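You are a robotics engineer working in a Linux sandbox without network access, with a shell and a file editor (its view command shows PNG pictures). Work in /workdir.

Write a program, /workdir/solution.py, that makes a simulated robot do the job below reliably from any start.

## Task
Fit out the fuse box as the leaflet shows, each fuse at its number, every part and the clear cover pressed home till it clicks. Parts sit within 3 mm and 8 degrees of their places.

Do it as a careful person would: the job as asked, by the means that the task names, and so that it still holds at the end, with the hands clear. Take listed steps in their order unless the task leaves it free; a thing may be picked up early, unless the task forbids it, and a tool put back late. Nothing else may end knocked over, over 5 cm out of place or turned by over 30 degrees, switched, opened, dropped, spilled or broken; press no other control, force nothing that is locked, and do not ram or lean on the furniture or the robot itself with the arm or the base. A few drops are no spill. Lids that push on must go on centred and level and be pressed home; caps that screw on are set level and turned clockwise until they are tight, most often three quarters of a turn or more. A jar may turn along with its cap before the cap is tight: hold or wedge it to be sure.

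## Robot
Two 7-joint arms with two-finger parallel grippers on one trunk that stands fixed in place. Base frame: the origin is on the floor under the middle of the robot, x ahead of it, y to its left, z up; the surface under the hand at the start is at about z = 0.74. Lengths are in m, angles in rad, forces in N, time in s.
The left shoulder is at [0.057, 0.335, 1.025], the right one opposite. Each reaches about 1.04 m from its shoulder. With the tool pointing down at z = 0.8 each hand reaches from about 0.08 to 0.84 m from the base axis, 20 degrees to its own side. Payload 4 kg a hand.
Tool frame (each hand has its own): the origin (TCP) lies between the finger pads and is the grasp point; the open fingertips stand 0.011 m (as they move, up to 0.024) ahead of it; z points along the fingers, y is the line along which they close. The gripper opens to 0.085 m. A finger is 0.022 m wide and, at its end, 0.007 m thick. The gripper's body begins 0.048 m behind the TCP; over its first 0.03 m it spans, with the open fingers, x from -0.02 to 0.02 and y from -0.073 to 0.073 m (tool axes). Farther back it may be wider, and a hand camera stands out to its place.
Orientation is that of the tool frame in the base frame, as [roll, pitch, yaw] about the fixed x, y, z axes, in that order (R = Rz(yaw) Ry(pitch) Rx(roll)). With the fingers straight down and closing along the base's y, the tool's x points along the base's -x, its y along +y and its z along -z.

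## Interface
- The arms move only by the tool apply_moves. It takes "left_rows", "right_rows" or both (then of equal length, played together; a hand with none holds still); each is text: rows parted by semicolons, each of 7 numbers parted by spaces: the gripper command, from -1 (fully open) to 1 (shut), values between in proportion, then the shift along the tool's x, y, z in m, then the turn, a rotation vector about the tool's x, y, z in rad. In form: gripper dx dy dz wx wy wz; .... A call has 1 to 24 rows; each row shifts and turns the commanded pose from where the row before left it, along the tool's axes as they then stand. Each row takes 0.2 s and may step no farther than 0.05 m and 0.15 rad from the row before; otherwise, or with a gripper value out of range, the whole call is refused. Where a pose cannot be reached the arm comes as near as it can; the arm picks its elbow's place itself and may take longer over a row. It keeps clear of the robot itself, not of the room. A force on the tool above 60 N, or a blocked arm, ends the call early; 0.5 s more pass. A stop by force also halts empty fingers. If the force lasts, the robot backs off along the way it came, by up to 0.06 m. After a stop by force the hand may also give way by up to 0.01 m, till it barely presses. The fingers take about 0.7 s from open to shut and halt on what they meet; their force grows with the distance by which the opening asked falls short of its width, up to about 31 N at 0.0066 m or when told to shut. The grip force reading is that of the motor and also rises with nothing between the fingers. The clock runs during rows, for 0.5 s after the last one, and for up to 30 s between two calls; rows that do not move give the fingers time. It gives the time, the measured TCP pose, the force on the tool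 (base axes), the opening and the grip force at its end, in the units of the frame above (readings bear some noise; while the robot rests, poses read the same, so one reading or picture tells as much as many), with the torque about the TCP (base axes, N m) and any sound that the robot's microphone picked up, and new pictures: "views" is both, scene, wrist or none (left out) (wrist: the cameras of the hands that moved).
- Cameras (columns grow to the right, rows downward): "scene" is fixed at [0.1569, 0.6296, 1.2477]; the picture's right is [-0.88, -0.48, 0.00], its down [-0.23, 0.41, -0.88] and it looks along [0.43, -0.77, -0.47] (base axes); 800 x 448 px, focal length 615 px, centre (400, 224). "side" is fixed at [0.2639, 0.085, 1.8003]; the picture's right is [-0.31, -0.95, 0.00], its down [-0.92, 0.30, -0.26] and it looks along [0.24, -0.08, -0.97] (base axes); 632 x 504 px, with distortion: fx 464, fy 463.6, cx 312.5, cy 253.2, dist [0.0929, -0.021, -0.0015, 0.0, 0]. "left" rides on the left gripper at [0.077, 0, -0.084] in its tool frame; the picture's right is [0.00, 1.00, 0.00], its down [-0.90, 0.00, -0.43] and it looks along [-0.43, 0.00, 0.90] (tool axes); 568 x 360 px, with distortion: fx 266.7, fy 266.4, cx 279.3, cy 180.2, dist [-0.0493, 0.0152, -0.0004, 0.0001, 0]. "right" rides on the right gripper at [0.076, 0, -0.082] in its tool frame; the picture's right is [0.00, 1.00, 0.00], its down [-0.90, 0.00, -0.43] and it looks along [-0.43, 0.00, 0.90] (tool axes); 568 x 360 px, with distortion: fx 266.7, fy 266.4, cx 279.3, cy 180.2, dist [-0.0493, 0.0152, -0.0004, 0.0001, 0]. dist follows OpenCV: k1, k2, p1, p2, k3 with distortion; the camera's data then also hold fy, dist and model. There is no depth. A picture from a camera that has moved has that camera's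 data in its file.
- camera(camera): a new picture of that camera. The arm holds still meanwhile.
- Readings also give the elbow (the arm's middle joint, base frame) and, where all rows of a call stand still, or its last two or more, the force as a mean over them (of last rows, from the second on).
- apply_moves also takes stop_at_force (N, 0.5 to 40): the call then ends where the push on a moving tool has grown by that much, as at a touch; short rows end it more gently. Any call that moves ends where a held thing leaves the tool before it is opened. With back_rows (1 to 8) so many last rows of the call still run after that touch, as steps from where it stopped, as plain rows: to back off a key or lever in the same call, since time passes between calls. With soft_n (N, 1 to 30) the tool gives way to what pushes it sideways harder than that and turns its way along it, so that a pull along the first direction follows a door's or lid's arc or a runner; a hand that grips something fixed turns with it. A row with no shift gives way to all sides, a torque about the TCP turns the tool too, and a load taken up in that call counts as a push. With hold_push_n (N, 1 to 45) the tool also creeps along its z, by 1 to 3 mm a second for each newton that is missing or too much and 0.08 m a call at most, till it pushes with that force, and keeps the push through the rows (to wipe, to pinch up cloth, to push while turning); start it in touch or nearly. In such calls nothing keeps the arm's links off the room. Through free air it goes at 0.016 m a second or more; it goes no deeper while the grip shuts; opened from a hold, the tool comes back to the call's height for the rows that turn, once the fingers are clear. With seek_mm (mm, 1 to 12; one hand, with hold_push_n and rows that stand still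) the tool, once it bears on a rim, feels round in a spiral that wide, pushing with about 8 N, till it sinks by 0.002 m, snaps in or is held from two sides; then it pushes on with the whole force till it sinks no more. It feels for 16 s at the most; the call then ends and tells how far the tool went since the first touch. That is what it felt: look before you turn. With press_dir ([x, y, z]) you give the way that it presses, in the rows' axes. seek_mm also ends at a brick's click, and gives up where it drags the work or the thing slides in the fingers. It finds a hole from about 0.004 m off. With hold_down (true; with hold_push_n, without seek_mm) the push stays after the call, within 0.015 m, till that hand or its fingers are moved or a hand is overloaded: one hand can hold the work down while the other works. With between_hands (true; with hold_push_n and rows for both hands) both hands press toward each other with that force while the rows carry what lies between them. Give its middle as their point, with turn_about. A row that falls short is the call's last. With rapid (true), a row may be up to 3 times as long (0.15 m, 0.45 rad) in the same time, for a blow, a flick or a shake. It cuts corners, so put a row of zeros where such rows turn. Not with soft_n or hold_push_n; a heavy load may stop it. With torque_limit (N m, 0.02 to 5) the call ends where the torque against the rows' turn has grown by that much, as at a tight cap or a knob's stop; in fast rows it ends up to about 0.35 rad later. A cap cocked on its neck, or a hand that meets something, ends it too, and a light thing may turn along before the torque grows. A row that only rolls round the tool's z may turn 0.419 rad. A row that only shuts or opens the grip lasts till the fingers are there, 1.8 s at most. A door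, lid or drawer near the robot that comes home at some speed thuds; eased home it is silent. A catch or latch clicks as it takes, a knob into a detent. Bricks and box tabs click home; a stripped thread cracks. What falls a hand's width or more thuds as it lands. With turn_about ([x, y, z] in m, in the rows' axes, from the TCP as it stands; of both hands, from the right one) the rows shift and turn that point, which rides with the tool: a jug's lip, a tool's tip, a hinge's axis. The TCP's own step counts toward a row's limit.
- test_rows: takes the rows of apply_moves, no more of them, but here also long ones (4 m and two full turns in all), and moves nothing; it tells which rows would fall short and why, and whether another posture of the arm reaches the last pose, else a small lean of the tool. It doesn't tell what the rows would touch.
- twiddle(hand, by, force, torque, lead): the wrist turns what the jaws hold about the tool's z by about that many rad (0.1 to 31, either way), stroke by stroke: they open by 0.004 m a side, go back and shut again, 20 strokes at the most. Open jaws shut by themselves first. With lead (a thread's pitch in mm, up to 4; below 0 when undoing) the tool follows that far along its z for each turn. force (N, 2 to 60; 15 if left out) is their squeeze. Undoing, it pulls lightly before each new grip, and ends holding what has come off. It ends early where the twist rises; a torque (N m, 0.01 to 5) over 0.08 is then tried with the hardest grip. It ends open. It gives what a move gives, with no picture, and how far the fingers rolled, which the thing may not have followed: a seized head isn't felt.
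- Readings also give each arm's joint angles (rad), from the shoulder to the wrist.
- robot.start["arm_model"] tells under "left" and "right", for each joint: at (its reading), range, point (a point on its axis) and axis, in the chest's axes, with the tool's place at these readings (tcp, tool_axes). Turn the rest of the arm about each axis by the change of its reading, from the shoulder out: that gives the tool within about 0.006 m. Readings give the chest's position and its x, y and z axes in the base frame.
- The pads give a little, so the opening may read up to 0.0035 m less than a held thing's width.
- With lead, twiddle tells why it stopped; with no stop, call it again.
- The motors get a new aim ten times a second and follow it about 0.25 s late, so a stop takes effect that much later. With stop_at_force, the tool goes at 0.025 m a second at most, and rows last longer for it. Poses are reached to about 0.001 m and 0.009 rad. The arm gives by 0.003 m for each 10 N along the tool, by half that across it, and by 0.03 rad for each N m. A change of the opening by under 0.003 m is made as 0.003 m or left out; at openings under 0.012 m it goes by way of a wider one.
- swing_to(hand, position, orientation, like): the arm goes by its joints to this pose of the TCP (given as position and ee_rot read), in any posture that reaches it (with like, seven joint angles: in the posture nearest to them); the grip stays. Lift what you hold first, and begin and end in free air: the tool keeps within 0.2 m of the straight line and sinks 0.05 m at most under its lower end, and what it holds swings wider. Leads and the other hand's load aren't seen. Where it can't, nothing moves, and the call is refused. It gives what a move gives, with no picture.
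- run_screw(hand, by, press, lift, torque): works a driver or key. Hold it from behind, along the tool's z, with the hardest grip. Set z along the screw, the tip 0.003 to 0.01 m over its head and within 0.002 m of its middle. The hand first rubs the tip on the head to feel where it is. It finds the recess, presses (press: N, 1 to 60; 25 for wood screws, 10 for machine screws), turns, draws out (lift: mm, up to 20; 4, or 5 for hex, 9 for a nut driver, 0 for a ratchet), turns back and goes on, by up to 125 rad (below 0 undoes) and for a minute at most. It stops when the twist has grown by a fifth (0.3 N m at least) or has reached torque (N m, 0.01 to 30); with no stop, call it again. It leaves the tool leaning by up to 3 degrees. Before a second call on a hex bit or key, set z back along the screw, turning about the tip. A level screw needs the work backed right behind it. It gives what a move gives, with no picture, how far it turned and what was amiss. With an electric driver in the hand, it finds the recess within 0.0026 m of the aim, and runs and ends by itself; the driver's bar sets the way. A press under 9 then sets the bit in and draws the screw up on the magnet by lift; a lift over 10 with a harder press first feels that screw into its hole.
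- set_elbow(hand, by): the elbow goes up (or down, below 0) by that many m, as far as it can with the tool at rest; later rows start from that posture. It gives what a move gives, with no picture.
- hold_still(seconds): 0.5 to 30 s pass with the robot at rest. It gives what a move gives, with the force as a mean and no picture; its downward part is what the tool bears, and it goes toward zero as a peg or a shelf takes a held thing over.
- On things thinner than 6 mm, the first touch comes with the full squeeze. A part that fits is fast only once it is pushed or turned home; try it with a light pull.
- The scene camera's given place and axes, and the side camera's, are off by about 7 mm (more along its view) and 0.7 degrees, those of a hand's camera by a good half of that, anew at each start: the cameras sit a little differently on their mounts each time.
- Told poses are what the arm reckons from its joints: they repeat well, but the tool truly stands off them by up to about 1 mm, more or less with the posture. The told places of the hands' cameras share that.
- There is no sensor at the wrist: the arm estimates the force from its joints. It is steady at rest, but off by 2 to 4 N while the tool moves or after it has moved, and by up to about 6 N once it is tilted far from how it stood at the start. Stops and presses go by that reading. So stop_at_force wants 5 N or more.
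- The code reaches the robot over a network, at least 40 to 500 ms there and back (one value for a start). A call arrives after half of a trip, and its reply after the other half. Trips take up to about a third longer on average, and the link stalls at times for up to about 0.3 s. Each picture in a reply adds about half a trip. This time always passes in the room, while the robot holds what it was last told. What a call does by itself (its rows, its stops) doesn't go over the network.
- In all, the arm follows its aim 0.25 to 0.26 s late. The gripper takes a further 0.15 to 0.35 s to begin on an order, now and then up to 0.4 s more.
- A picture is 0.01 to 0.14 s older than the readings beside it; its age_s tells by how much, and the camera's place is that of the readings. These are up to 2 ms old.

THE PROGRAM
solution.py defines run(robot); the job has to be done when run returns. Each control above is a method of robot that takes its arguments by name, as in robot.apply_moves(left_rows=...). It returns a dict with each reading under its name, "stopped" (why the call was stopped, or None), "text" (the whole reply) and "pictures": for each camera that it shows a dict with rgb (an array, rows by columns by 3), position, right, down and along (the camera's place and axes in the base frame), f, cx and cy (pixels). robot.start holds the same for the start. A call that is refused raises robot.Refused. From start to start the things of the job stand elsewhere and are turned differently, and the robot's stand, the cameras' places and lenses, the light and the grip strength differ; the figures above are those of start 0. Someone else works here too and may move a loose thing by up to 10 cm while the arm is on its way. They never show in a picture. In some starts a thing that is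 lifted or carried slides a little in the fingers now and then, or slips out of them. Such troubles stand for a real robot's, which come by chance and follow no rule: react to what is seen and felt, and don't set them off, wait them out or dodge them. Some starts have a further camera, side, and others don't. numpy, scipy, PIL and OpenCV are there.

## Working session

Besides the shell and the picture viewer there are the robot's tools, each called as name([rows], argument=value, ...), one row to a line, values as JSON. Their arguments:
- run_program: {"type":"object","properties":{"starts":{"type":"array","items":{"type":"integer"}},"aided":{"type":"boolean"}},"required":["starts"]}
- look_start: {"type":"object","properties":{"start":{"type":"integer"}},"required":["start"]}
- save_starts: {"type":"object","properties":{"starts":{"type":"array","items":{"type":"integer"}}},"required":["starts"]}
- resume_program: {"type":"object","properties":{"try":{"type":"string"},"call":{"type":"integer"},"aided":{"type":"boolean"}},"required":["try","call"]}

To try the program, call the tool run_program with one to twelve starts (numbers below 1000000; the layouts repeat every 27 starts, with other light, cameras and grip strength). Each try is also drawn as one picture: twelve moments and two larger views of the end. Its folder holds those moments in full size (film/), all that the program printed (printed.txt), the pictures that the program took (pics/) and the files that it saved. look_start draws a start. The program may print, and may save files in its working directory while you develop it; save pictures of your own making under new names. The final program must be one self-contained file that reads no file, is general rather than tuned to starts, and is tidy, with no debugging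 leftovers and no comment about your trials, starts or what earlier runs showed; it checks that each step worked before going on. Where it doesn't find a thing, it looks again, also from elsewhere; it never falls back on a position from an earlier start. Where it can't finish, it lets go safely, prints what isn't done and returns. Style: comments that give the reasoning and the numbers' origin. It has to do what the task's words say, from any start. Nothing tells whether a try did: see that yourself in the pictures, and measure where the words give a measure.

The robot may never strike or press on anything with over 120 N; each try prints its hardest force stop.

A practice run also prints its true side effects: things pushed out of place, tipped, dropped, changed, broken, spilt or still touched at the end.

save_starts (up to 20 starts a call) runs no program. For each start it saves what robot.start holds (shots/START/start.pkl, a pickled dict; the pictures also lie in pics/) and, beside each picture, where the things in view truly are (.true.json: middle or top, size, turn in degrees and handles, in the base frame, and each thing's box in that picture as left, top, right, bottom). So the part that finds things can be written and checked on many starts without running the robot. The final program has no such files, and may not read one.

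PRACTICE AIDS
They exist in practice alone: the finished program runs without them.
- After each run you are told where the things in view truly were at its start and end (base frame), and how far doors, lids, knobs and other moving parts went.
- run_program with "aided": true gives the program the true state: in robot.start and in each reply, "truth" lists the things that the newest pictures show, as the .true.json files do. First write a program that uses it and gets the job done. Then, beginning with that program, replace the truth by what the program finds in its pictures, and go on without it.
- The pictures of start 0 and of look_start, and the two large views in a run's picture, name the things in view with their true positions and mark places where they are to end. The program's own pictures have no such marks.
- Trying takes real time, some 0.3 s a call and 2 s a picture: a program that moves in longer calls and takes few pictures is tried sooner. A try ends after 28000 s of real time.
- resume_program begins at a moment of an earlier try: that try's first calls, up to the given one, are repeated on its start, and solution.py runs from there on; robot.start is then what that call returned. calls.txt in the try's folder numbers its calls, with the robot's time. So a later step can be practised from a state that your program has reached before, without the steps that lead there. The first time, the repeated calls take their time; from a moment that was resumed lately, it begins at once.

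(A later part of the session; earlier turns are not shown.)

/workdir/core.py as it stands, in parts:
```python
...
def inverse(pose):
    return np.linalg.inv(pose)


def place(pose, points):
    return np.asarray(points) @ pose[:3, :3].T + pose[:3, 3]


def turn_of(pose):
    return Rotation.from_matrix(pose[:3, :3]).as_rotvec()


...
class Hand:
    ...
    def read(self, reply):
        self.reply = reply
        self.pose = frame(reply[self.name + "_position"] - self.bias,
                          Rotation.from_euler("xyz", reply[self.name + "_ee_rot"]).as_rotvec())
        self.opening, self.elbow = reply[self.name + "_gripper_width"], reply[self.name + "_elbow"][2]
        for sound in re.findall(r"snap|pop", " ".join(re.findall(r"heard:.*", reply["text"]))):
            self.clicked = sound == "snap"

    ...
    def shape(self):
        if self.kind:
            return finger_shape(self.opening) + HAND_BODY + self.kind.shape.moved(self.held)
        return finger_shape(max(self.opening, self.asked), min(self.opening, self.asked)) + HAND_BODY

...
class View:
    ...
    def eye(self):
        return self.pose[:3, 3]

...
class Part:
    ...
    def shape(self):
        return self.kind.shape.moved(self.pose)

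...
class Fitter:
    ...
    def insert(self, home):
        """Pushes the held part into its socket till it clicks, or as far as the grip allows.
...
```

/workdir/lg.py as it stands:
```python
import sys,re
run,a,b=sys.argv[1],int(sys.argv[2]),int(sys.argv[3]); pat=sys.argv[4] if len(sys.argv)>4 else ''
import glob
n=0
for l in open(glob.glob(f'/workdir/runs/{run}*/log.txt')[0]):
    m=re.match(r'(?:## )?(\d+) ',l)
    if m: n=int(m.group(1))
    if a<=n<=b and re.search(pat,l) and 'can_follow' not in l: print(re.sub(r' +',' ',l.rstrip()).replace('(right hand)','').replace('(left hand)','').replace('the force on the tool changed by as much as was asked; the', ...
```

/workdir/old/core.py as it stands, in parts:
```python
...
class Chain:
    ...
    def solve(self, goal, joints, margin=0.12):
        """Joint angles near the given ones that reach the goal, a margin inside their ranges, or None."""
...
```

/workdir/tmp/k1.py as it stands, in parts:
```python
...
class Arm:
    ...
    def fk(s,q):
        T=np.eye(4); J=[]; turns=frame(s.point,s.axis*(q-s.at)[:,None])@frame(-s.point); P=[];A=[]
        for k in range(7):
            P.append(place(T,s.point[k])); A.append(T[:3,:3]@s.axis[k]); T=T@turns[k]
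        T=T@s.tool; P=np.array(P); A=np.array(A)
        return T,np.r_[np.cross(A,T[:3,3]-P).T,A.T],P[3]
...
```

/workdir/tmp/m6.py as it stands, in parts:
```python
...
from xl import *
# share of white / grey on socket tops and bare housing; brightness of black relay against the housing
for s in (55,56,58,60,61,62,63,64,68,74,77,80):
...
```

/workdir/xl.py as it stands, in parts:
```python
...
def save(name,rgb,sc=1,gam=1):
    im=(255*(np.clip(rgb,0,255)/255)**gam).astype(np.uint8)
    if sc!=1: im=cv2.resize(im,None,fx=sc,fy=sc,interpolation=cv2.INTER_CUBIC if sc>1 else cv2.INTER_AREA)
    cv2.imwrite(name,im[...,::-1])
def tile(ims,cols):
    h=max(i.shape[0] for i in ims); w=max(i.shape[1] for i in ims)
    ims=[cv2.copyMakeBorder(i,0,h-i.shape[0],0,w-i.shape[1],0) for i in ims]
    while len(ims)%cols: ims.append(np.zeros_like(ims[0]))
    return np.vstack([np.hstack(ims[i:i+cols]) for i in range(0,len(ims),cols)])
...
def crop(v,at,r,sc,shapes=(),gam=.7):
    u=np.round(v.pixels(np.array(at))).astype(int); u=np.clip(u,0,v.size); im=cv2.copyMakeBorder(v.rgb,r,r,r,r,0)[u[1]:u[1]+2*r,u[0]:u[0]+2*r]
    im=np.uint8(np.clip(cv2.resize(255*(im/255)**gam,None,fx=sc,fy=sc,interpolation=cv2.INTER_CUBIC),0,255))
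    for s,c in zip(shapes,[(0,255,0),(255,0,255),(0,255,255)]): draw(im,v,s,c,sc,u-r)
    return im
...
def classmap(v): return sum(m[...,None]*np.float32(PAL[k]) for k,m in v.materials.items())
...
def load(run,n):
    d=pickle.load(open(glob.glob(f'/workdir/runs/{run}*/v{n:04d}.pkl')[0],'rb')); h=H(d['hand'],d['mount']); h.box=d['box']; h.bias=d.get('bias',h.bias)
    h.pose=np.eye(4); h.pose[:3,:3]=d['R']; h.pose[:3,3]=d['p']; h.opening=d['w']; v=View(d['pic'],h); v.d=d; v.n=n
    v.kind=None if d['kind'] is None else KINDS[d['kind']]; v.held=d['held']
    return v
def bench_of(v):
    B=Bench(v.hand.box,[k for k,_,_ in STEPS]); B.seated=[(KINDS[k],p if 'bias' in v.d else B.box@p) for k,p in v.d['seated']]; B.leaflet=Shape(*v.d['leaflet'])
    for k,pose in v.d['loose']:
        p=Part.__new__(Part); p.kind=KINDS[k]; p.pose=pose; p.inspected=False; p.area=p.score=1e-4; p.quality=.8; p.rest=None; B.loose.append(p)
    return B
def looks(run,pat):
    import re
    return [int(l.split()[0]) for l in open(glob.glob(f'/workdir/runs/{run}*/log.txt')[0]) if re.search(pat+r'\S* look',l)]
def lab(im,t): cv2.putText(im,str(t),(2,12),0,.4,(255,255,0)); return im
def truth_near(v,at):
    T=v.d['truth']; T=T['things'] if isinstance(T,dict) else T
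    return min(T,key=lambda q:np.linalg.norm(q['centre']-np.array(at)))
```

```bash
cd /workdir && cat > tmp/v1.py <<'EOF'
import sys; sys.path.insert(0,'/workdir')
from xl import *
# usage: v1.py scale cols  run:n,n,n@x,y,z ...
sc,cols=float(sys.argv[1]),int(sys.argv[2]); ims=[]
for a in sys.argv[3:]:
    run,rest=a.split(':'); ns,at=rest.split('@'); at=np.array(eval(at))*1e-3
    for n in ns.split(','):
        v=load('035_start'+run,int(n)); B=bench_of(v)
        near=[p for p in B.loose if np.linalg.norm(p.middle-at)<.03]
        ims.append(lab(crop(v,at,int(120/sc),sc,[p.shape() for p in near[:1]]),f'{run}:{n}'))
save('tmp/a.png',tile(ims,cols))
EOF
python tmp/v1.py 2 5 92:250,280,285,289,295@365,55,751; python - <<'EOF'
import sys; sys.path.insert(0,'/workdir')
from xl import *
print(truth_near(load('035_start92',280),(.365,.055,.75)))
EOF
```

```text
{'name': 'white relay', 'centre': [0.371, 0.059, 0.751], 'size': [0.015, 0.023, 0.033], 'yaw': 167.0, 'tilt': 90, 'foot_top_z': [0.74, 0.763]}
```

View /workdir/tmp/a.png

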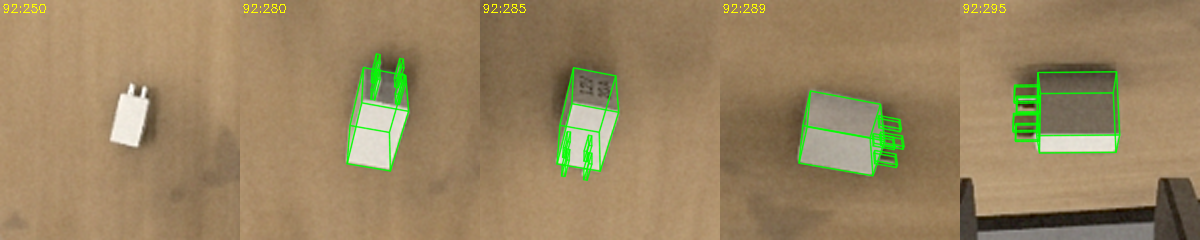

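```bash
cd /workdir && for s in 81 84 86 92 93 94 96 97 98 99 100 102; do echo -n "$s: "; awk '/DROP black/{f=1} f&&/ look/{printf $1" "} /dropped on purpose/{if(f)exit}' runs/035_start$s/log.txt; python - <<EOF
import sys; sys.path.insert(0,'/workdir')
from xl import *
import re
L=open('runs/035_start$s/log.txt').read(); n=int(re.search(r'\n(\d+) \S* ?look',L[L.index('DROP black'):]).group(1))
v=load('035_start$s',n); T=v.d['truth']; T=T['things'] if isinstance(T,dict) else T
for t in T:
    if t['name']=='black relay': print(place(inverse(v.hand.box),t['centre'])*1e3,t.get('yaw'),t.get('tilt'),t['centre'],end=' ; ')
print()
EOF
done
```

```text
81: 182 186 190 195 199 204 [-167.34   54.84  -14.13] -90.0 180 [0.38, -0.012, 0.756] ; [ 261.39 -342.37  -23.15] 4.0 90 [0.808, -0.41, 0.747] ; 
84: 145 149 155 [ -42.12 -239.49  -23.98] -46.0 90 [0.504, -0.357, 0.747] ; [192.52 131.74 -23.76] -125.0 90 [0.739, 0.014, 0.747] ; 
86: 200 204 208 213 217 223 [-128.25 -211.2   -23.38] 104.0 90 [0.468, -0.178, 0.747] ; [-133.17   80.78  -14.28] -105.0 180 [0.464, 0.114, 0.756] ; 
92: 155 159 164 [ 164.13 -538.5   -23.46] 119.0 90 [0.71, -0.457, 0.747] ; [ 45.44 134.21 -23.3 ] 43.0 90 [0.593, 0.216, 0.747] ; 
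93: 148 152 156 161 165 170 [67.7  55.97 18.4 ] -90.0 0 [0.615, -0.012, 0.789] ; [ 155.19 -356.69  -23.91] -21.0 90 [0.701, -0.425, 0.747] ; 
94: 164 168 172 178 182 187 [23.16 34.01  4.1 ] -177.0 100 [0.571, 0.066, 0.774] ; [  97.61 -552.79  -23.28] -4.0 90 [0.644, -0.521, 0.747] ; 
96: 151 155 159 165 169 [-146.45 -199.54  -24.11] -44.0 90 [0.45, -0.217, 0.747] ; [41.57 55.16 10.12] -90.0 0 [0.639, 0.037, 0.781] ; 
97: 150 154 158 164 168 [40.48 56.76  8.7 ] -88.0 180 [0.638, -0.012, 0.78] ; [ 124.09 -264.8   -24.56] 24.0 90 [0.72, -0.334, 0.747] ; 
98: 149 153 157 163 167 173 [68.55 55.39 18.1 ] -90.0 0 [0.615, -0.012, 0.789] ; [-179.16 -448.23  -24.19] -142.0 90 [0.366, -0.515, 0.747] ; 
99: 149 153 157 162 166 [  -0.88 -546.79  -23.77] 175.0 90 [0.595, -0.565, 0.747] ; [25.72 56.26 10.54] -90.0 0 [0.623, 0.038, 0.781] ; 
100: 180 184 188 193 197 [68.12 56.82 18.27] -90.0 3 [0.615, 0.087, 0.789] ; [-111.05 -445.12  -24.7 ] -64.0 90 [0.433, -0.414, 0.747] ; 
102: 161 165 169 175 179 185 [27.93 55.49 10.14] -90.0 0 [0.575, 0.037, 0.781] ; [ 151.49 -286.3   -23.97] 96.0 90 [0.698, -0.305, 0.747] ; 
```

```bash
cd /workdir && python tmp/v1.py 2 5 94:168,172,178,182,187@571,66,774 97:154,158,164,168,150@638,-12,780 99:149,153,157,162,166@623,38,781 102:165,169,175,179,185@575,37,781
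```

```text
(no output)
```

View /workdir/tmp/a.png

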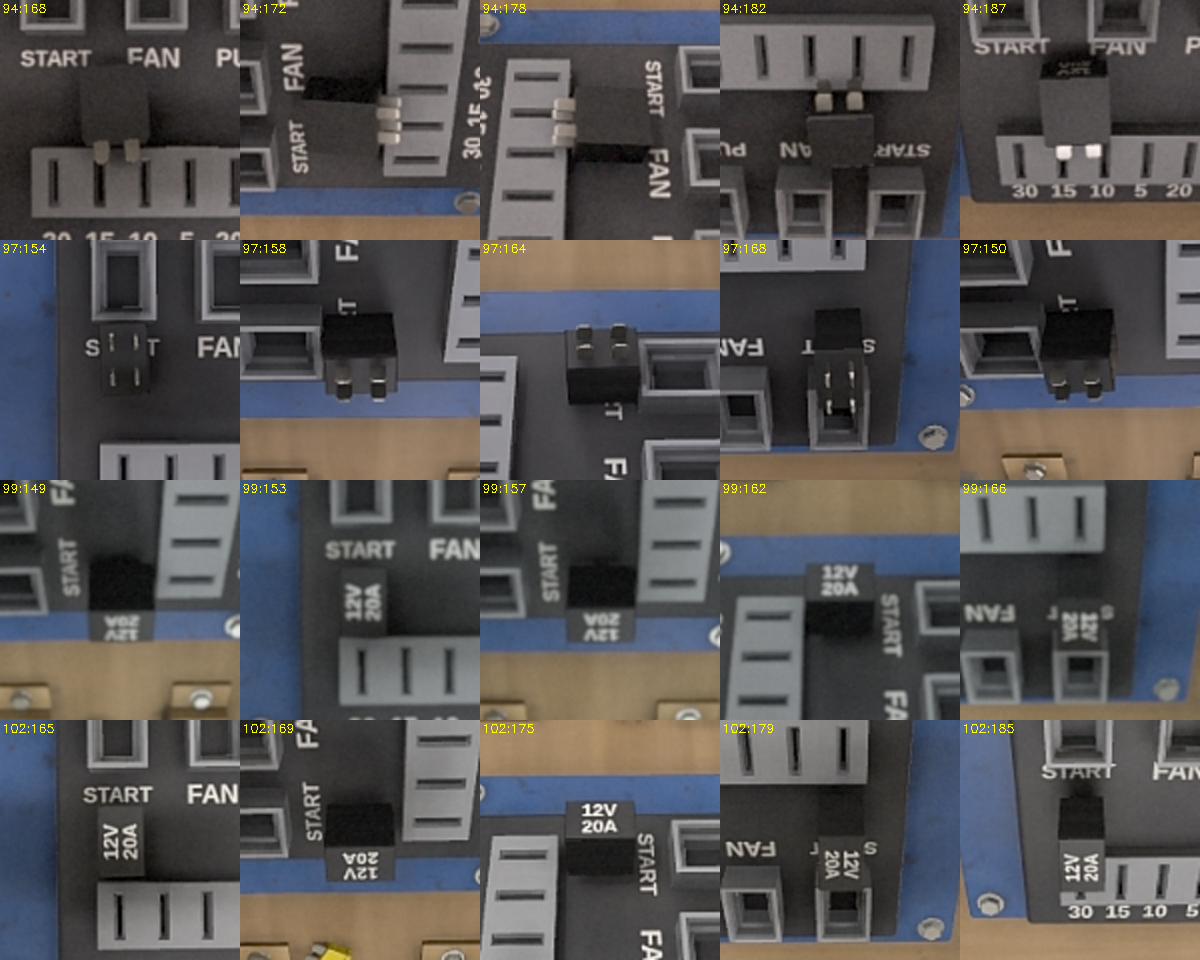

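```bash
cd /workdir && python - <<'EOF'
import glob,re,pickle,numpy as np,collections
C=collections.Counter(); rows=[]; n=0
for d in sorted(glob.glob('runs/03[2-5]_start*')):
    L=open(d+'/log.txt').read().split('\n'); n+=1
    fs=sorted(glob.glob(d+'/v*.pkl')); box=pickle.load(open(fs[-1],'rb'))['box']
    if box is None: continue
    for i,l in enumerate(L):
        if 'slipped out' in l:
            p=L[i-1]; m=re.search(r'\[ *(-?[\d.]+) +(-?[\d.]+) +(-?[\d.]+) *\]',p); at=np.array([float(x) for x in m.groups()])-box[:3,3]*1e3
            w=p.split()[2].replace('persist/','').replace('/first_reached','').replace('/follow','')
            on=-40<at[0]<112 and -190<at[1]<100
            C[w,on]+=1
            if on: print(d,l,w,at.round())
for k,v in C.most_common(): print(v,k)
print(n)
EOF
```

```text
Traceback (most recent call last):
  File "<stdin>", line 5, in <module>
IndexError: list index out of range
```

```bash
cd /workdir && cat > tmp/sl.py <<'EOF'
import glob,re,pickle,numpy as np,collections,sys
C=collections.Counter(); rows=[]; n=0
for d in sorted(glob.glob(f'runs/{sys.argv[1]}_start*')):
    fs=sorted(glob.glob(d+'/v*.pkl'))
    if not fs: continue
    L=open(d+'/log.txt').read().split('\n'); n+=1
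    box=pickle.load(open(fs[-1],'rb'))['box']
    if box is None: continue
    for i,l in enumerate(L):
        if 'slipped out' in l:
            p=L[i-1]; m=re.search(r'\[ *(-?[\d.]+) +(-?[\d.]+) +(-?[\d.]+) *\]',p); at=np.array([float(x) for x in m.groups()])-box[:3,3]*1e3
            w=p.split()[2].replace('persist/','').replace('/first_reached','').replace('/follow','')
            on=bool(-40<at[0]<112 and -190<at[1]<100)
            C[w,on]+=1
            if on: print(d,l,w,at.round())
for k,v in C.most_common(): print(v,k)
print(n)
EOF
python tmp/sl.py '03[2-5]'
```

```text
runs/034_start62 ## 687 t=1065 cpu=102 real=1582 diode: it slipped out of the fingers insert [   0. -113.   45.]
runs/034_start64 ## 885 t=1511 cpu=119 real=2204 red 10 A fuse: it slipped out of the fingers insert [-1.  6. 37.]
runs/034_start80 ## 960 t=1587 cpu=132 real=2275 purple 3 A fuse: it slipped out of the fingers insert [-29. -59.  64.]
runs/035_start100 ## 1547 t=2501 cpu=146 real=3976 blue 15 A fuse: it slipped out of the fingers insert [ -2. -76.  63.]
runs/035_start86 ## 1271 t=1662 cpu=150 real=2775 green 30 A fuse: it slipped out of the fingers insert [-0. 37. 64.]
21 ('fetch/lay_down', False)
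18 ('insert', False)
5 ('fetch/take/draw_up', False)
5 ('insert', True)
3 ('pick/take/draw_up/rise', False)
3 ('lay_down', False)
1 ('fetch/take/draw_up/rise', False)
25
```

```bash
cd /workdir && python - <<'EOF'
import pickle,numpy as np
np.set_printoptions(suppress=True,precision=3,linewidth=200)
for s in range(0,40,5):
    d=pickle.load(open(f'shots/{s}/start.pkl','rb')); m=d['arm_model']
    print(s,np.array(d['chest position']),np.array(d['chest axes']).ravel(),np.array(m['right']['point'][1]),np.array(m['left']['point'][1]),np.array(d['right_joint angles']))
EOF
cat ed.py
```

```text
0 [-0.     0.     1.025] [ 1. -0.  0.  0.  1.  0.  0.  0.  1.] [ 0.058 -0.335  0.   ] [0.057 0.335 0.   ] [-0.318  0.51  -0.962  1.363  0.414  1.478  2.522]
5 [-0.     0.     1.025] [ 1. -0.  0.  0.  1.  0.  0.  0.  1.] [ 0.061 -0.335  0.   ] [0.058 0.335 0.   ] [ 0.211  0.36  -0.447  1.391  0.154  1.424  2.487]
10 [-0.     0.     1.025] [ 1. -0.  0.  0.  1.  0.  0.  0.  1.] [ 0.058 -0.335  0.   ] [0.059 0.335 0.   ] [-0.428  0.525 -1.098  1.388  0.464  1.501  2.499]
15 [0.    0.    1.025] [ 1. -0.  0.  0.  1.  0.  0.  0.  1.] [ 0.061 -0.335  0.   ] [0.057 0.334 0.   ] [ 0.258  0.368 -0.408  1.351  0.145  1.452  2.482]
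20 [-0.     0.     1.025] [ 1. -0.  0.  0.  1.  0.  0.  0.  1.] [ 0.06  -0.335  0.   ] [0.059 0.335 0.   ] [-0.019  0.6   -0.705  1.361  0.386  1.318  2.449]
25 [ 0.    -0.     1.025] [ 1. -0.  0.  0.  1.  0.  0.  0.  1.] [ 0.06  -0.335  0.   ] [0.058 0.335 0.   ] [-0.042  0.585 -0.712  1.367  0.377  1.326  2.466]
30 [ 0.    -0.     1.025] [1. 0. 0. 0. 1. 0. 0. 0. 1.] [ 0.059 -0.335  0.   ] [0.061 0.335 0.   ] [-0.215  0.279 -0.803  1.489  0.201  1.459  2.548]
35 [0.    0.    1.025] [ 1. -0.  0.  0.  1.  0.  0.  0.  1.] [ 0.058 -0.335  0.   ] [0.06  0.335 0.   ] [-0.492  0.543 -1.192  1.389  0.501  1.538  2.478]
def edit(p,*pairs):
    p='/workdir/src/'+p if '/' not in p else p
    s=open(p).read()
    for a,b in pairs:
        assert a in s,(p,a)
        s=s.replace(a,b)
    open(p,'w').write(s)
def swap(p,start,end,new):
    p='/workdir/src/'+p; s=open(p).read(); i=s.index(start); j=s.index(end,i) if end else len(s)
    open(p,'w').write(s[:i]+new+s[j:])
```

```bash
cd /workdir && cat > tmp/k2.py <<'EOF'
import sys; sys.path.insert(0,'/workdir/tmp')
from k1 import *
import itertools,time
def follow(arm,q,path,iters=3,damp=.02,sub=1,p0=None):
    q=np.array(q); lo,hi=arm.range.T; low=9; worst=0; sat=0
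    for goal in path:
        for it in range(iters):
            T,J,el=arm.fk(q); e=np.r_[goal[:3,3]-T[:3,3],turn_of(goal@inverse(T))]; free=np.ones(7,bool)
            for _ in range(2):
                Jf=J*free; step=Jf.T@np.linalg.solve(Jf@Jf.T+damp**2*np.eye(6),e); free&=(lo<q+step)&(q+step<hi)
            sat+=not free.all()
            q=np.clip(q+step,lo,hi)
        low=min(low,el[2]); worst=max(worst,np.linalg.norm(e))
    return q,low,worst,sat
D=load(); G=[list(g) for k,g in itertools.groupby(D,key=lambda e:(e['n'],e['k']))]
for damp in (.005,.02,.05):
    errs=[];t=time.time()
    for g in G:
        q,low,worst,sat=follow(g[0]['arm'],g[0]['q0'],[p for e in g for p in e['path']],damp=damp); err=np.array(g[-1]['q1'])-q; errs.append(np.abs(err).max())
        if damp==.02 and (errs[-1]>.15 or worst>.02): print(g[0]['n'],g[0]['k'],np.array(g[-1]['q1']),err,f"el {min(e['el'][2] for e in g):.2f} sim {low:.2f} worst {worst:.3f} sat {sat}")
    print(damp,len(G),np.percentile(errs,[25,50,75,90,100]),(time.time()-t)/len(G))
EOF
python tmp/k2.py
```

```text
0.005 86 [0.01 0.03 0.17 0.52 2.23] 0.014293715011241824
0 0 [-0.43  1.41 -1.41  2.24  2.12  0.36  2.47] [-0.51  0.66 -1.02 -0.02  0.85  1.11 -0.58] el 1.10 sim 1.26 worst 0.027 sat 8
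0 6 [ 0.4   0.76  0.46  2.2   1.58 -1.35  2.89] [-0.11 -0.04 -0.16 -0.    0.02  0.13  0.01] el 1.33 sim 1.30 worst 0.000 sat 0
0 12 [ 0.11  0.79 -0.35  2.08  1.45 -0.74  2.83] [-0.57  0.   -0.8  -0.02  0.1   0.53  0.11] el 1.27 sim 1.23 worst 0.000 sat 0
0 14 [ 1.55  0.78  1.3   1.6   2.24 -1.27 -2.14] [ 0.21  0.2   0.48  0.01 -0.34 -0.22  0.27] el 1.32 sim 1.33 worst 0.000 sat 0
0 15 [ 0.45  0.73  0.1   2.16  1.34 -1.03  2.84] [-0.31 -0.06 -0.44 -0.01  0.03  0.29  0.09] el 1.34 sim 1.32 worst 0.000 sat 0
0 16 [ 1.45  0.64  1.18  1.98  2.31 -1.02 -1.49] [ 0.15  0.12  0.28  0.   -0.17 -0.14  0.17] el 1.36 sim 1.35 worst 0.000 sat 0
0 20 [ 1.19  0.66  0.96  1.58  2.81 -1.08  2.02] [ 0.15  0.08  0.29  0.01 -0.21 -0.04  0.19] el 1.31 sim 1.29 worst 0.000 sat 4
0 26 [ 0.74  0.84  0.39  1.1   2.75 -1.28  1.91] [ 0.17  0.01  0.37  0.01 -0.28 -0.04  0.18] el 1.30 sim 1.31 worst 0.000 sat 4
0 28 [ 0.87  0.7   0.14  1.29  2.88 -1.33  2.44] [ 0.09 -0.    0.16  0.01 -0.1  -0.01  0.08] el 1.35 sim 1.35 worst 0.000 sat 0
1 6 [-0.43  1.24 -1.22  2.14 -1.05 -0.07 -0.65] [-0.14  0.25 -0.31 -0.    0.64 -0.36 -0.54] el 1.17 sim 1.26 worst 0.000 sat 0
1 9 [-0.5   1.36 -1.36  2.22  1.97  0.24  2.65] [-0.36  0.54 -0.76 -0.01  0.58  0.84 -0.39] el 1.12 sim 1.14 worst 0.024 sat 2
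1 10 [ 1.18  0.4   1.01  1.91  2.75 -1.06 -0.49] [ 1.51 -0.12  2.11  0.05  2.25 -2.15 -2.19] el 1.41 sim 1.18 worst 0.009 sat 0
1 11 [ 0.8   0.81  0.41  1.01  2.77 -1.4   1.99] [ 0.11  0.01  0.25  0.01 -0.18 -0.03  0.11] el 1.31 sim 1.32 worst 0.000 sat 0
1 14 [ 0.67  0.7   0.43  1.33  2.8  -1.19  2.11] [ 0.18  0.02  0.35  0.01 -0.24 -0.04  0.18] el 1.34 sim 1.35 worst 0.000 sat 11
1 16 [ 0.67  0.7   1.09  1.71  2.46 -1.08  0.12] [ 0.1   0.08  0.21  0.   -0.16 -0.08  0.14] el 1.34 sim 1.36 worst 0.000 sat 0
1 18 [ 0.07  0.72 -0.12  2.24  1.54 -0.95  2.93] [-0.4  -0.02 -0.55 -0.02  0.05  0.36  0.02] el 1.34 sim 1.30 worst 0.000 sat 0
1 19 [ 1.16  0.67  1.    1.69  2.19 -0.82  0.82] [ 0.25  0.12  0.44  0.01 -0.37 -0.18  0.27] el 1.35 sim 1.36 worst 0.001 sat 0
1 27 [ 0.2   0.73  0.04  2.17  1.55 -1.06  2.85] [-0.51 -0.13 -0.73 -0.02  0.1   0.51  0.04] el 1.28 sim 1.16 worst 0.000 sat 0
2 0 [-0.51  1.39 -1.39  2.25  1.98  0.3   2.65] [-0.35  0.64 -0.82  0.03  0.5   0.94 -0.28] el 1.11 sim 1.20 worst 0.025 sat 7
2 1 [ 0.2   0.32  0.36  2.02  3.06 -0.84  1.19] [ 1.14 -0.79  2.1   0.03  1.98 -2.42 -1.87] el 1.40 sim 1.08 worst 0.035 sat 6
2 4 [ 0.99  0.45  0.64  2.14  1.8  -0.37 -1.72] [ 0.21  0.04  0.29  0.01 -0.18 -0.14  0.17] el 1.36 sim 1.34 worst 0.000 sat 0
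2 6 [-0.53  1.1  -1.07  2.13  2.24 -0.18  2.36] [-0.15  0.19 -0.3  -0.01  0.47  0.28 -0.4 ] el 1.22 sim 1.28 worst 0.000 sat 0
2 9 [-0.46  0.91 -0.77  2.17  1.86 -0.49  2.75] [-0.59  0.19 -0.85 -0.02  0.24  0.61 -0.13] el 1.29 sim 1.34 worst 0.000 sat 0
2 10 [ 1.06  0.45  0.84  1.9   2.84 -1.06  0.67] [ 0.31  0.07  0.45  0.01 -0.19 -0.05  0.22] el 1.40 sim 1.33 worst 0.001 sat 1
2 12 [-0.6   1.22 -1.23  2.3   2.38  0.06  2.25] [-0.67  0.51 -1.09 -0.02  0.9   1.   -0.76] el 1.18 sim 1.35 worst 0.000 sat 0
0.02 86 [0.01 0.03 0.24 0.69 2.42] 0.01147028734517652
0.05 86 [0.01 0.02 0.24 0.52 2.42] 0.010999455008395883
```

```bash
cd /workdir && sed -n 200,215p runs/034_start58/log.txt | cut -c1-200; python - <<'EOF'
import glob,re,numpy as np,collections
Q=[]
for f in glob.glob('/workdir/runs/034*/log.txt'):
    L=open(f).read().split('\n')
    for i,l in enumerate(L):
        if 'pick/approach look' in l:
            for p in L[i-1:i-6:-1]:
                m=re.findall(r'\[([^\]]*)\]',p)
                if m and len(m[-1].split())==7: Q.append([float(x) for x in m[-1].split()]); break
Q=np.array(Q); print(len(Q))
if len(Q):
  for k,v in collections.Counter(map(tuple,np.round(Q[:,[2,4,5,6]]*2)/2)).most_common(30): print(v,np.array(k))
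EOF
```

```text
215 361s persist/fetch/lay_down/let_go l 1 [377.   -5.  769.4] w30.3 F [-2. -1. -1.]   
216 362s persist/fetch/lay_down/let_go/rise l 3 [376.5  -4.6 825. ] w30.3 F [-0. -2. -1.]   
217 persist/fetch/lay_down look 
   new white relay [377.4   2.9 747. ] flat head -1 cant 0 q 0.95 cr 0
219 366s persist/pick/approach/first_reached/park l 12 [ 418.9  499.7 1001.8] w30.3 F [ 0. -1. -0.]   [-0.2  0.3  0.3  1.7 -0.1  1.2 -0.3]
221 369s persist/pick/approach/first_reached r 11 [377.6 -66.3 787. ] w33.9 F [-0. -2.  1.]   [-0.7  1.4 -1.   2.2 -0.4 -0.   2.2]
222 370s persist/pick/approach r 1 [376.6 -65.8 789.4] w33.9 F [-0. -1.  1.]   
223 persist/pick/approach look 
   track True white relay [378.1   3.5 747. ] flat head -1 cant 0 q 0.95 cr 0 moved [0.7 0.6 0. ] 0.1
   chosen axis 0 off 0 lean 60 tilt -0 open 34 tiplow 740.0 aside -2 at [377.8 -17.3 761.2]
224 372s persist/pick r 2 [377.  -17.5 766.2] w33.9 F [-1.  1.  1.]   
225 374s persist/pick/touch_down r 6 6 [377.7 -17.2 761.2] w33.9 F [-1. -0.  1.]  in row 6 (right hand): the force on the tool changed by as much as was asked; the  
226 375s persist/pick/take r 1 [377.3 -17.2 761.6] w22.5 F [-2. -1.  2.]   
227 376s persist/pick/take/draw_up r 1 14 [377.6 -17.5 773.1] w22.5 F [-1. -0.  0.]   
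228 377s persist/pick/take/draw_up/rise r 2 [376.9 -17.6 806.4] w22.5 F [-1. -1. -0.]   
230 382s persist/insert/first_reached r 22 [437.7  37.8 843.4] w22.5 F [-1. -1.  0.] foot [-108.9   19.5   39.5]  [ 0.8  0.6  0.4  1.9 -1.2  0.8 -1.1]
233
66 [-1.  -0.5 -0.   2. ]
22 [-1.   0.5 -0.   1. ]
18 [ 0.5  1.5 -1.5  0. ]
12 [-1.  1.  0.  1.]
11 [-1.   0.5 -0.   1.5]
10 [ 0.5 -0.5  1.  -2. ]
7 [-1. -0. -0.  2.]
7 [ 0.   1.5 -1.  -0. ]
6 [-1.  -0.5  0.   2.5]
5 [-1.   1.5  0.   0.5]
4 [-1.5  1.5  0.5  0.5]
4 [-1.  -0.   0.5  2. ]
3 [-0.5 -1.5  0.5 -3. ]
3 [-1.   1.   0.   0.5]
3 [-0.5  1.5 -0.5  0. ]
3 [-1.  -1.   0.   2.5]
3 [-1.   0.5  0.5  1.5]
3 [-1.  -2.5  0.  -2. ]
2 [-1.  -0.  -0.   1.5]
2 [-1.   1.   0.5  1. ]
2 [-0.5  1.5 -1.   0. ]
2 [-1.  -1.5  0.  -3. ]
2 [-1. -0.  1.  2.]
2 [-1.  2.  0. -0.]
2 [-1.  -2.   0.  -2.5]
2 [-0.5  0.  -1.   0.5]
2 [ 1. -2.  2.  3.]
1 [-0.5 -0.   1.5  2.5]
1 [-0.5 -2.   0.5 -3. ]
1 [-1.   0.5 -0.5  1.5]
```

```bash
cd /workdir && python lg.py 035_start99 725 800 'look|track|inspected|new|gone|grips|chosen|##|take |touch|let_go ' | cut -c1-170;  python lg.py 035_start84 838 935 'look|track|inspected|new|gone|grips|chosen|##|take |touch|let_go ' | cut -c1-170
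```

```text
## 725 t=1307 cpu=94 real=1963 DROP igniter [ 34. -147.6 48.2]
726 1309s persist/insert/let_go r 1 [ 630.4 -172.7 851. ] w63.3 F [-0. 2. -0.]
## 727 t=1310 cpu=94 real=1968 igniter: dropped on purpose
731 persist/locate/survey_view look
 new igniter [ 628.7 -121.4 780.3] up head 106 cant 90 q 0.86 cr 1
734 persist/locate/inspect look
739 persist/locate/inspect look
746 persist/locate/inspect look
 inspected igniter -> igniter [ 629.2 -121.4 793.5] free head -163 cant 90 q 0.84 cr 1
 grips right 16 11.3 axis 1 off 0 lean 20 tilt 0 open 36 tiplow 806.2 aside 0 0.5s
 grips left 16 15.4 axis 1 off 12 lean 12 tilt 12 open 48 tiplow 804.9 aside 8 0.3s
753 persist/fetch/approach look
 track True igniter [ 629.5 -121.3 793.5] free head -164 cant 90 q 0.84 cr 1 moved [0.2 0. 0. ] 0.8
 chosen axis 1 off 0 lean 20 tilt 0 open 36 tiplow 806.2 aside 0 at [ 632.9 -134.9 832. ]
755 1364s persist/fetch/touch_down r 16 6 [ 632.8 -134.9 830.7] w35.7 F [ 0. -0. 0.]
756 1365s persist/fetch/take r 1 [ 632.9 -134.9 831.1] w23.9 F [ 0. -0. 0.]
764 1380s persist/fetch/lay_down/touch_down r 6 6 [386.9 -77.3 810.9] w23.9 F [-1. 1. 0.] in row 6 : TOUCH
765 1381s persist/fetch/lay_down/let_go r 1 [387. -77.3 810.8] w32.0 F [-0. 1. -0.]
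767 persist/fetch/lay_down look
 gone black relay [238.3 -10.5 747. ] flat head -169 cant 0 q 0.85 cr 0
 new igniter [ 387.9 -102.4 766.2] edge head -179 cant 90 q 0.88 cr 0
770 persist/locate/inspect look
775 persist/locate/inspect look
779 persist/locate/inspect look
 inspected igniter -> igniter [ 388. -103.8 766.2] edge head -0 cant 90 q 0.81 cr 0
 grips right 16 10.1 axis 1 off 0 lean 0 tilt -0 open 36 tiplow 772.2 aside 0 0.1s
 grips left 16 10.1 axis 1 off 0 lean 0 tilt -0 open 36 tiplow 772.2 aside 0 0.1s
784 persist/fetch/approach look
 track True igniter [ 388.2 -103.2 766.2] edge head 1 cant 90 q 0.81 cr 0 moved [ 0.1 0.6 -0. ] 0.9
 chosen axis 1 off 0 lean 0 tilt -0 open 36 tiplow 772.2 aside -0 at [ 388.2 -103.2 795.3]
786 1418s persist/fetch/touch_down r 17 6 [ 387.8 -102.7 789.1] w36.3 F [1. 0. 0.]
787 1420s persist/fetch/take r 1 [ 387.7 -102.1 789.5] w23.9 F [ 2. -0. 2.]
793 1428s persist/fetch/lay_down/touch_down r 6 6 [ 407.2 -106.2 789.4] w23.9 F [-1. 1. 0.] in row 6 : TOUCH
794 1430s persist/fetch/lay_down/let_go r 1 [ 407.3 -106.1 789.4] w32.0 F [-0. 1. -0.]
796 persist/fetch/lay_down look
 new igniter [ 407.9 -106.6 766.2] edge head 1 cant 90 q 0.87 cr 0
799 persist/locate/inspect look
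## 838 t=1217 cpu=140 real=2071 DROP igniter [ 27.9 -146.6 47.9]
839 1218s persist/insert/let_go r 1 [ 574.1 -271. 852.3] w62.0 F [-4. 2. 1.]
## 840 t=1220 cpu=140 real=2074 igniter: dropped on purpose
844 persist/locate/survey_view look
 gone blue 15 A fuse [647.8 -63.2 772.6] edge head 177 cant 90 q 0.58 cr 1
 new igniter [ 634.2 -262.9 789.6] edge head 92 cant 90 q 0.77 cr 1
 new blue 15 A fuse [ 665. -258.5 742.7] flat head 93 cant 0 q 0.55 cr 1
848 persist/locate/inspect look
854 persist/locate/inspect look
858 persist/locate/inspect look
 gone blue 15 A fuse [ 665. -258.5 742.7] flat head 93 cant 0 q 0.55 cr 1
 inspected igniter -> igniter [ 634.3 -262.7 789.6] edge head 90 cant 90 q 0.78 cr 1
 grips right 16 10.1 axis 1 off 0 lean 0 tilt -0 open 36 tiplow 795.5 aside 0 0.2s
 grips left 16 11.3 axis 1 off 0 lean 40 tilt -0 open 36 tiplow 795.3 aside 4 0.1s
863 persist/fetch/approach look
 track True igniter [ 634. -262.5 789.6] edge head 92 cant 90 q 0.78 cr 1 moved [-0.4 0.2 0. ] 1.4
 chosen axis 1 off 0 lean 0 tilt -0 open 36 tiplow 795.5 aside 0 at [ 634. -262.5 818.7]
865 1256s persist/fetch/touch_down r 17 6 [ 634.6 -262.5 813.6] w36.4 F [-0. 2. 3.]
866 1258s persist/fetch/take r 1 [ 634.5 -262.5 813.9] w24.4 F [1. 1. 2.]
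876 1273s persist/fetch/lay_down/touch_down r 17 6 [377. 72.1 812.1] w23.9 F [-2. 0. 3.] in row 6 : TOUCH
877 1274s persist/fetch/lay_down/touch_down r 15 6 [376.9 71.9 812.1] w23.9 F [-2. 0. 2.] in row 4 : TOUCH
878 1276s persist/fetch/lay_down/touch_down r 15 6 [377.2 72.3 812.1] w23.9 F [-1. 1. 2.] in row 4 : TOUCH
879 1277s persist/fetch/lay_down/let_go r 1 [377.3 72.3 812. ] w32.1 F [-2. 0. 2.]
881 persist/fetch/lay_down look
 new igniter [376.7 69.3 766.4] edge head -180 cant 90 q 0.90 cr 0
 new flasher [399.6 -18.3 753.8] flat head -113 cant 7 q 0.61 cr 0 roll -4
886 persist/locate/inspect look
891 persist/locate/inspect look
895 persist/locate/inspect look
 gone flasher [399.6 -18.3 753.8] flat head -113 cant 7 q 0.61 cr 0 roll -4
 inspected igniter -> igniter [376.9 65.2 769. ] up head 90 cant 90 q 0.68 cr 0
 grips right 16 4.9 axis 0 off 0 lean 40 tilt 0 open 65 tiplow 767.2 aside 4 0.2s
 grips left 16 4.9 axis 0 off 0 lean 40 tilt 0 open 65 tiplow 767.2 aside 4 0.1s
902 persist/fetch/approach look
 track False igniter [377.2 64.4 769. ] up head 137 cant 90 q 0.68 cr 0 moved [ 0.3 -0.7 0. ] 46.8
## 902 t=1311 cpu=152 real=2236 igniter: it does not lie as was thought
906 persist/locate/inspect look
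912 persist/locate/inspect look
922 persist/locate/inspect look
 inspected igniter -> igniter [376.1 64.4 769. ] up head 88 cant 90 q 0.70 cr 0
 grips right 16 4.9 axis 0 off 0 lean 40 tilt 0 open 65 tiplow 767.2 aside 4 0.2s
 grips left 16 4.9 axis 0 off 0 lean 40 tilt 0 open 65 tiplow 767.2 aside 4 0.2s
927 persist/fetch/approach look
 track False igniter [373.5 67.5 769. ] up head 134 cant 90 q 0.70 cr 0 moved [-2.6 3.1 0. ] 46.4
## 927 t=1348 cpu=159 real=2298 igniter: it does not lie as was thought
931 persist/locate/inspect look
```

```bash
cd /workdir && python lg.py 035_start84 522 580 'look|track|inspected|new|gone|grips|chosen|##|take |touch|let_go ' | cut -c1-170 | head -40; python - <<'EOF'
import sys; sys.path.insert(0,'/workdir')
from xl import *
for run,n in (('84',529),('92',960),('81',690),('102',860)):
    ns=[m for m in looks('035_start'+run,'') if m>=n][:1]
    v=load('035_start'+run,ns[0]); T=v.d['truth']; T=T['things'] if isinstance(T,dict) else T
    print(run,ns,[t for t in T if 'flasher' in t['name']])
EOF
python lg.py 035_start92 817 1000 'look|track|inspected|new|gone|grips|chosen|##|take |touch|let_go ' | cut -c1-170 | grep -v "survey_view look" | head -50
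```

```text
522 778s persist/pick/touch_down r 6 6 [375.2 45.5 761. ] w40.0 F [-5. 1. 5.] in row 6 : TOUCH
523 779s persist/pick/take r 1 [374.9 45.6 761.5] w28.0 F [-6. 2. 6.]
## 525 t=781 cpu=92 real=1365 flasher: it slipped out of the fingers
529 persist/locate/inspect look
534 persist/locate/inspect look
543 persist/locate/inspect look
 inspected flasher -> None
 inspected flasher -> None
547 persist/locate/survey_view look
550 persist/locate/survey_view look
553 persist/locate/survey_view look
556 persist/locate/survey_view look
564 persist/locate/survey_view look
567 persist/locate/survey_view look
574 persist/locate/survey_view look
577 persist/locate/survey_view look
84 [529] [{'name': 'round flasher', 'centre': [0.388, 0.037, 0.761], 'size': [0.029, 0.029, 0.042], 'yaw': -89.0, 'tilt': 180, 'foot_top_z': [0.74, 0.781]}]
92 [961] [{'name': 'round flasher', 'centre': [0.39, 0.058, 0.754], 'size': [0.029, 0.029, 0.042], 'yaw': 164.0, 'tilt': 91, 'foot_top_z': [0.737, 0.772]}]
81 [690] [{'name': 'round flasher', 'centre': [0.582, -0.153, 0.782], 'size': [0.029, 0.029, 0.042], 'yaw': 55.0, 'tilt': 69, 'foot_top_z': [0.755, 0.808]}]
102 [860] [{'name': 'round flasher', 'centre': [0.577, -0.079, 0.778], 'size': [0.029, 0.029, 0.042], 'yaw': -43.0, 'tilt': 91, 'foot_top_z': [0.758, 0.799]}]
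## 817 t=1164 cpu=174 real=1920 DROP flasher [ 1.9 -94.1 41.1]
818 1165s persist/insert/let_go r 1 [549.8 -19.3 847.5] w36.4 F [-2. 0. -2.]
## 819 t=1166 cpu=174 real=1923 flasher: dropped on purpose
 new flasher [376.8 57.4 753.3] free head 88 cant 0 q 0.77 cr 0 roll -2
 inspected flasher -> None
 new flasher [713. 295.3 753.3] free head -22 cant 0 q 0.78 cr 0 roll 20
 new flasher [ 430. -124.8 753.3] free head 168 cant 2 q 0.88 cr 0 roll 30
840 persist/locate/inspect look
843 persist/locate/inspect look
846 persist/locate/inspect look
 inspected flasher -> white relay [ 425.6 -126.5 746.8] flat head -22 cant 0 q 0.87 cr 0
 inspected flasher -> None
 new flasher [384.9 52.6 764.8] free head -8 cant 90 q 0.74 cr 0 roll 0
 inspected flasher -> None
 new flasher [378.1 56.8 753.3] free head -90 cant 0 q 0.66 cr 0 roll -17
 new flasher [709.3 294.3 753.3] free head -4 cant 0 q 0.83 cr 0 roll -55
 gone flasher [709.3 294.3 753.3] free head -4 cant 0 q 0.83 cr 0 roll -55
 new red 10 A fuse [ 717.3 -587.8 752.8] up head 12 cant 90 q 0.75 cr 0
 new red 10 A fuse [ 517.8 -587.2 749.3] edge head 99 cant 90 q 0.75 cr 0
 gone red 10 A fuse [ 717.3 -587.8 752.8] up head 12 cant 90 q 0.75 cr 0
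 gone red 10 A fuse [ 517.8 -587.2 749.3] edge head 99 cant 90 q 0.75 cr 0
 new red 10 A fuse [ 616.4 -587.4 752.8] up head -0 cant 90 q 0.72 cr 0
 new red 10 A fuse [ 417.3 -586.7 749.2] edge head 69 cant 90 q 0.57 cr 0
 gone red 10 A fuse [ 616.4 -587.4 752.8] up head -0 cant 90 q 0.72 cr 0
 gone red 10 A fuse [ 417.3 -586.7 749.2] edge head 69 cant 90 q 0.57 cr 0
 new red 10 A fuse [ 531.8 -587.9 752.8] up head 1 cant 90 q 0.74 cr 0
 new red 10 A fuse [ 614. -587.3 752.8] up head 168 cant 90 q 0.74 cr 0
 new red 10 A fuse [ 816.9 -587.1 752.9] up head 9 cant 90 q 0.69 cr 0
953 persist/locate/inspect look
957 persist/locate/inspect look
961 persist/locate/inspect look
 inspected flasher -> flasher [388.9 54.3 753.3] flat head -12 cant 0 q 0.79 cr 0 roll 76
 grips right 16 1.8 axis 0 off 0 lean 0 tilt -0 open 40 tiplow 746.8 aside 0 0.2s
 grips left 16 1.8 axis 0 off 0 lean 0 tilt -0 open 40 tiplow 746.8 aside 0 0.2s
966 persist/fetch/approach look
 track True flasher [388.4 54.1 753.3] flat head -14 cant 0 q 0.79 cr 0 roll 76 moved [-0.5 -0.2 -0. ] 2.7
 chosen axis 0 off 0 lean 0 tilt -0 open 40 tiplow 746.8 aside 0 at [388.4 54.1 769.5]
968 1391s persist/fetch/touch_down r 17 6 [387.9 53.8 784.7] w40.4 F [-1. 0. 1.] in row 9 : TOUCH
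969 1392s persist/fetch/touch_down r 11 6 [388.1 53.7 784.7] w40.4 F [-1. 0. 0.] in row 3 : TOUCH
970 1394s persist/fetch/touch_down r 11 6 [388.1 53.9 784.7] w40.4 F [0. 0. 1.] in row 3 : TOUCH
## 970 t=1394 cpu=199 real=2264 flasher: the fingers met something on the way down
977 persist/locate/inspect look
981 persist/locate/inspect look
986 persist/locate/inspect look
 inspected flasher -> flasher [388.1 54.6 753.3] flat head -17 cant 3 q 0.76 cr 0 roll -81
 grips right 16 2.6 axis 0 off 0 lean 20 tilt -0 open 40 tiplow 747.5 aside 0 0.2s
 grips left 16 2.6 axis 0 off 0 lean 20 tilt -0 open 40 tiplow 747.5 aside 0 0.1s
991 persist/fetch/approach look
 track True flasher [388.6 54.2 753.3] flat head -18 cant 3 q 0.76 cr 0 roll -81 moved [ 0.5 -0.4 0. ] 1.2
 chosen axis 0 off 0 lean 20 tilt -0 open 40 tiplow 747.5 aside 0 at [386.4 47.6 772.5]
```

```bash
cd /workdir && python - <<'EOF'
import sys; sys.path.insert(0,'/workdir')
from xl import *
ims=[]
for run,ns,at in (('84',(529,534,543,547,550),(.388,.037,.761)),('81',[n for n in looks('035_start81','') if 682<n<760][:5],(.58,-.155,.78)),('102',[n for n in looks('035_start102','') if 851<n<900][:5],(.577,-.079,.778))):
    for n in ns:
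        v=load('035_start'+run,n); ims.append(lab(crop(v,at,60,2),f'{run}:{n}'))
    for n in ns:
        v=load('035_start'+run,n); v.rgb=np.uint8(np.clip(classmap(v)/255,0,255)); ims.append(crop(v,at,60,2,gam=1))
save('tmp/a.png',tile(ims,5))
EOF
```

```text
(no output)
```

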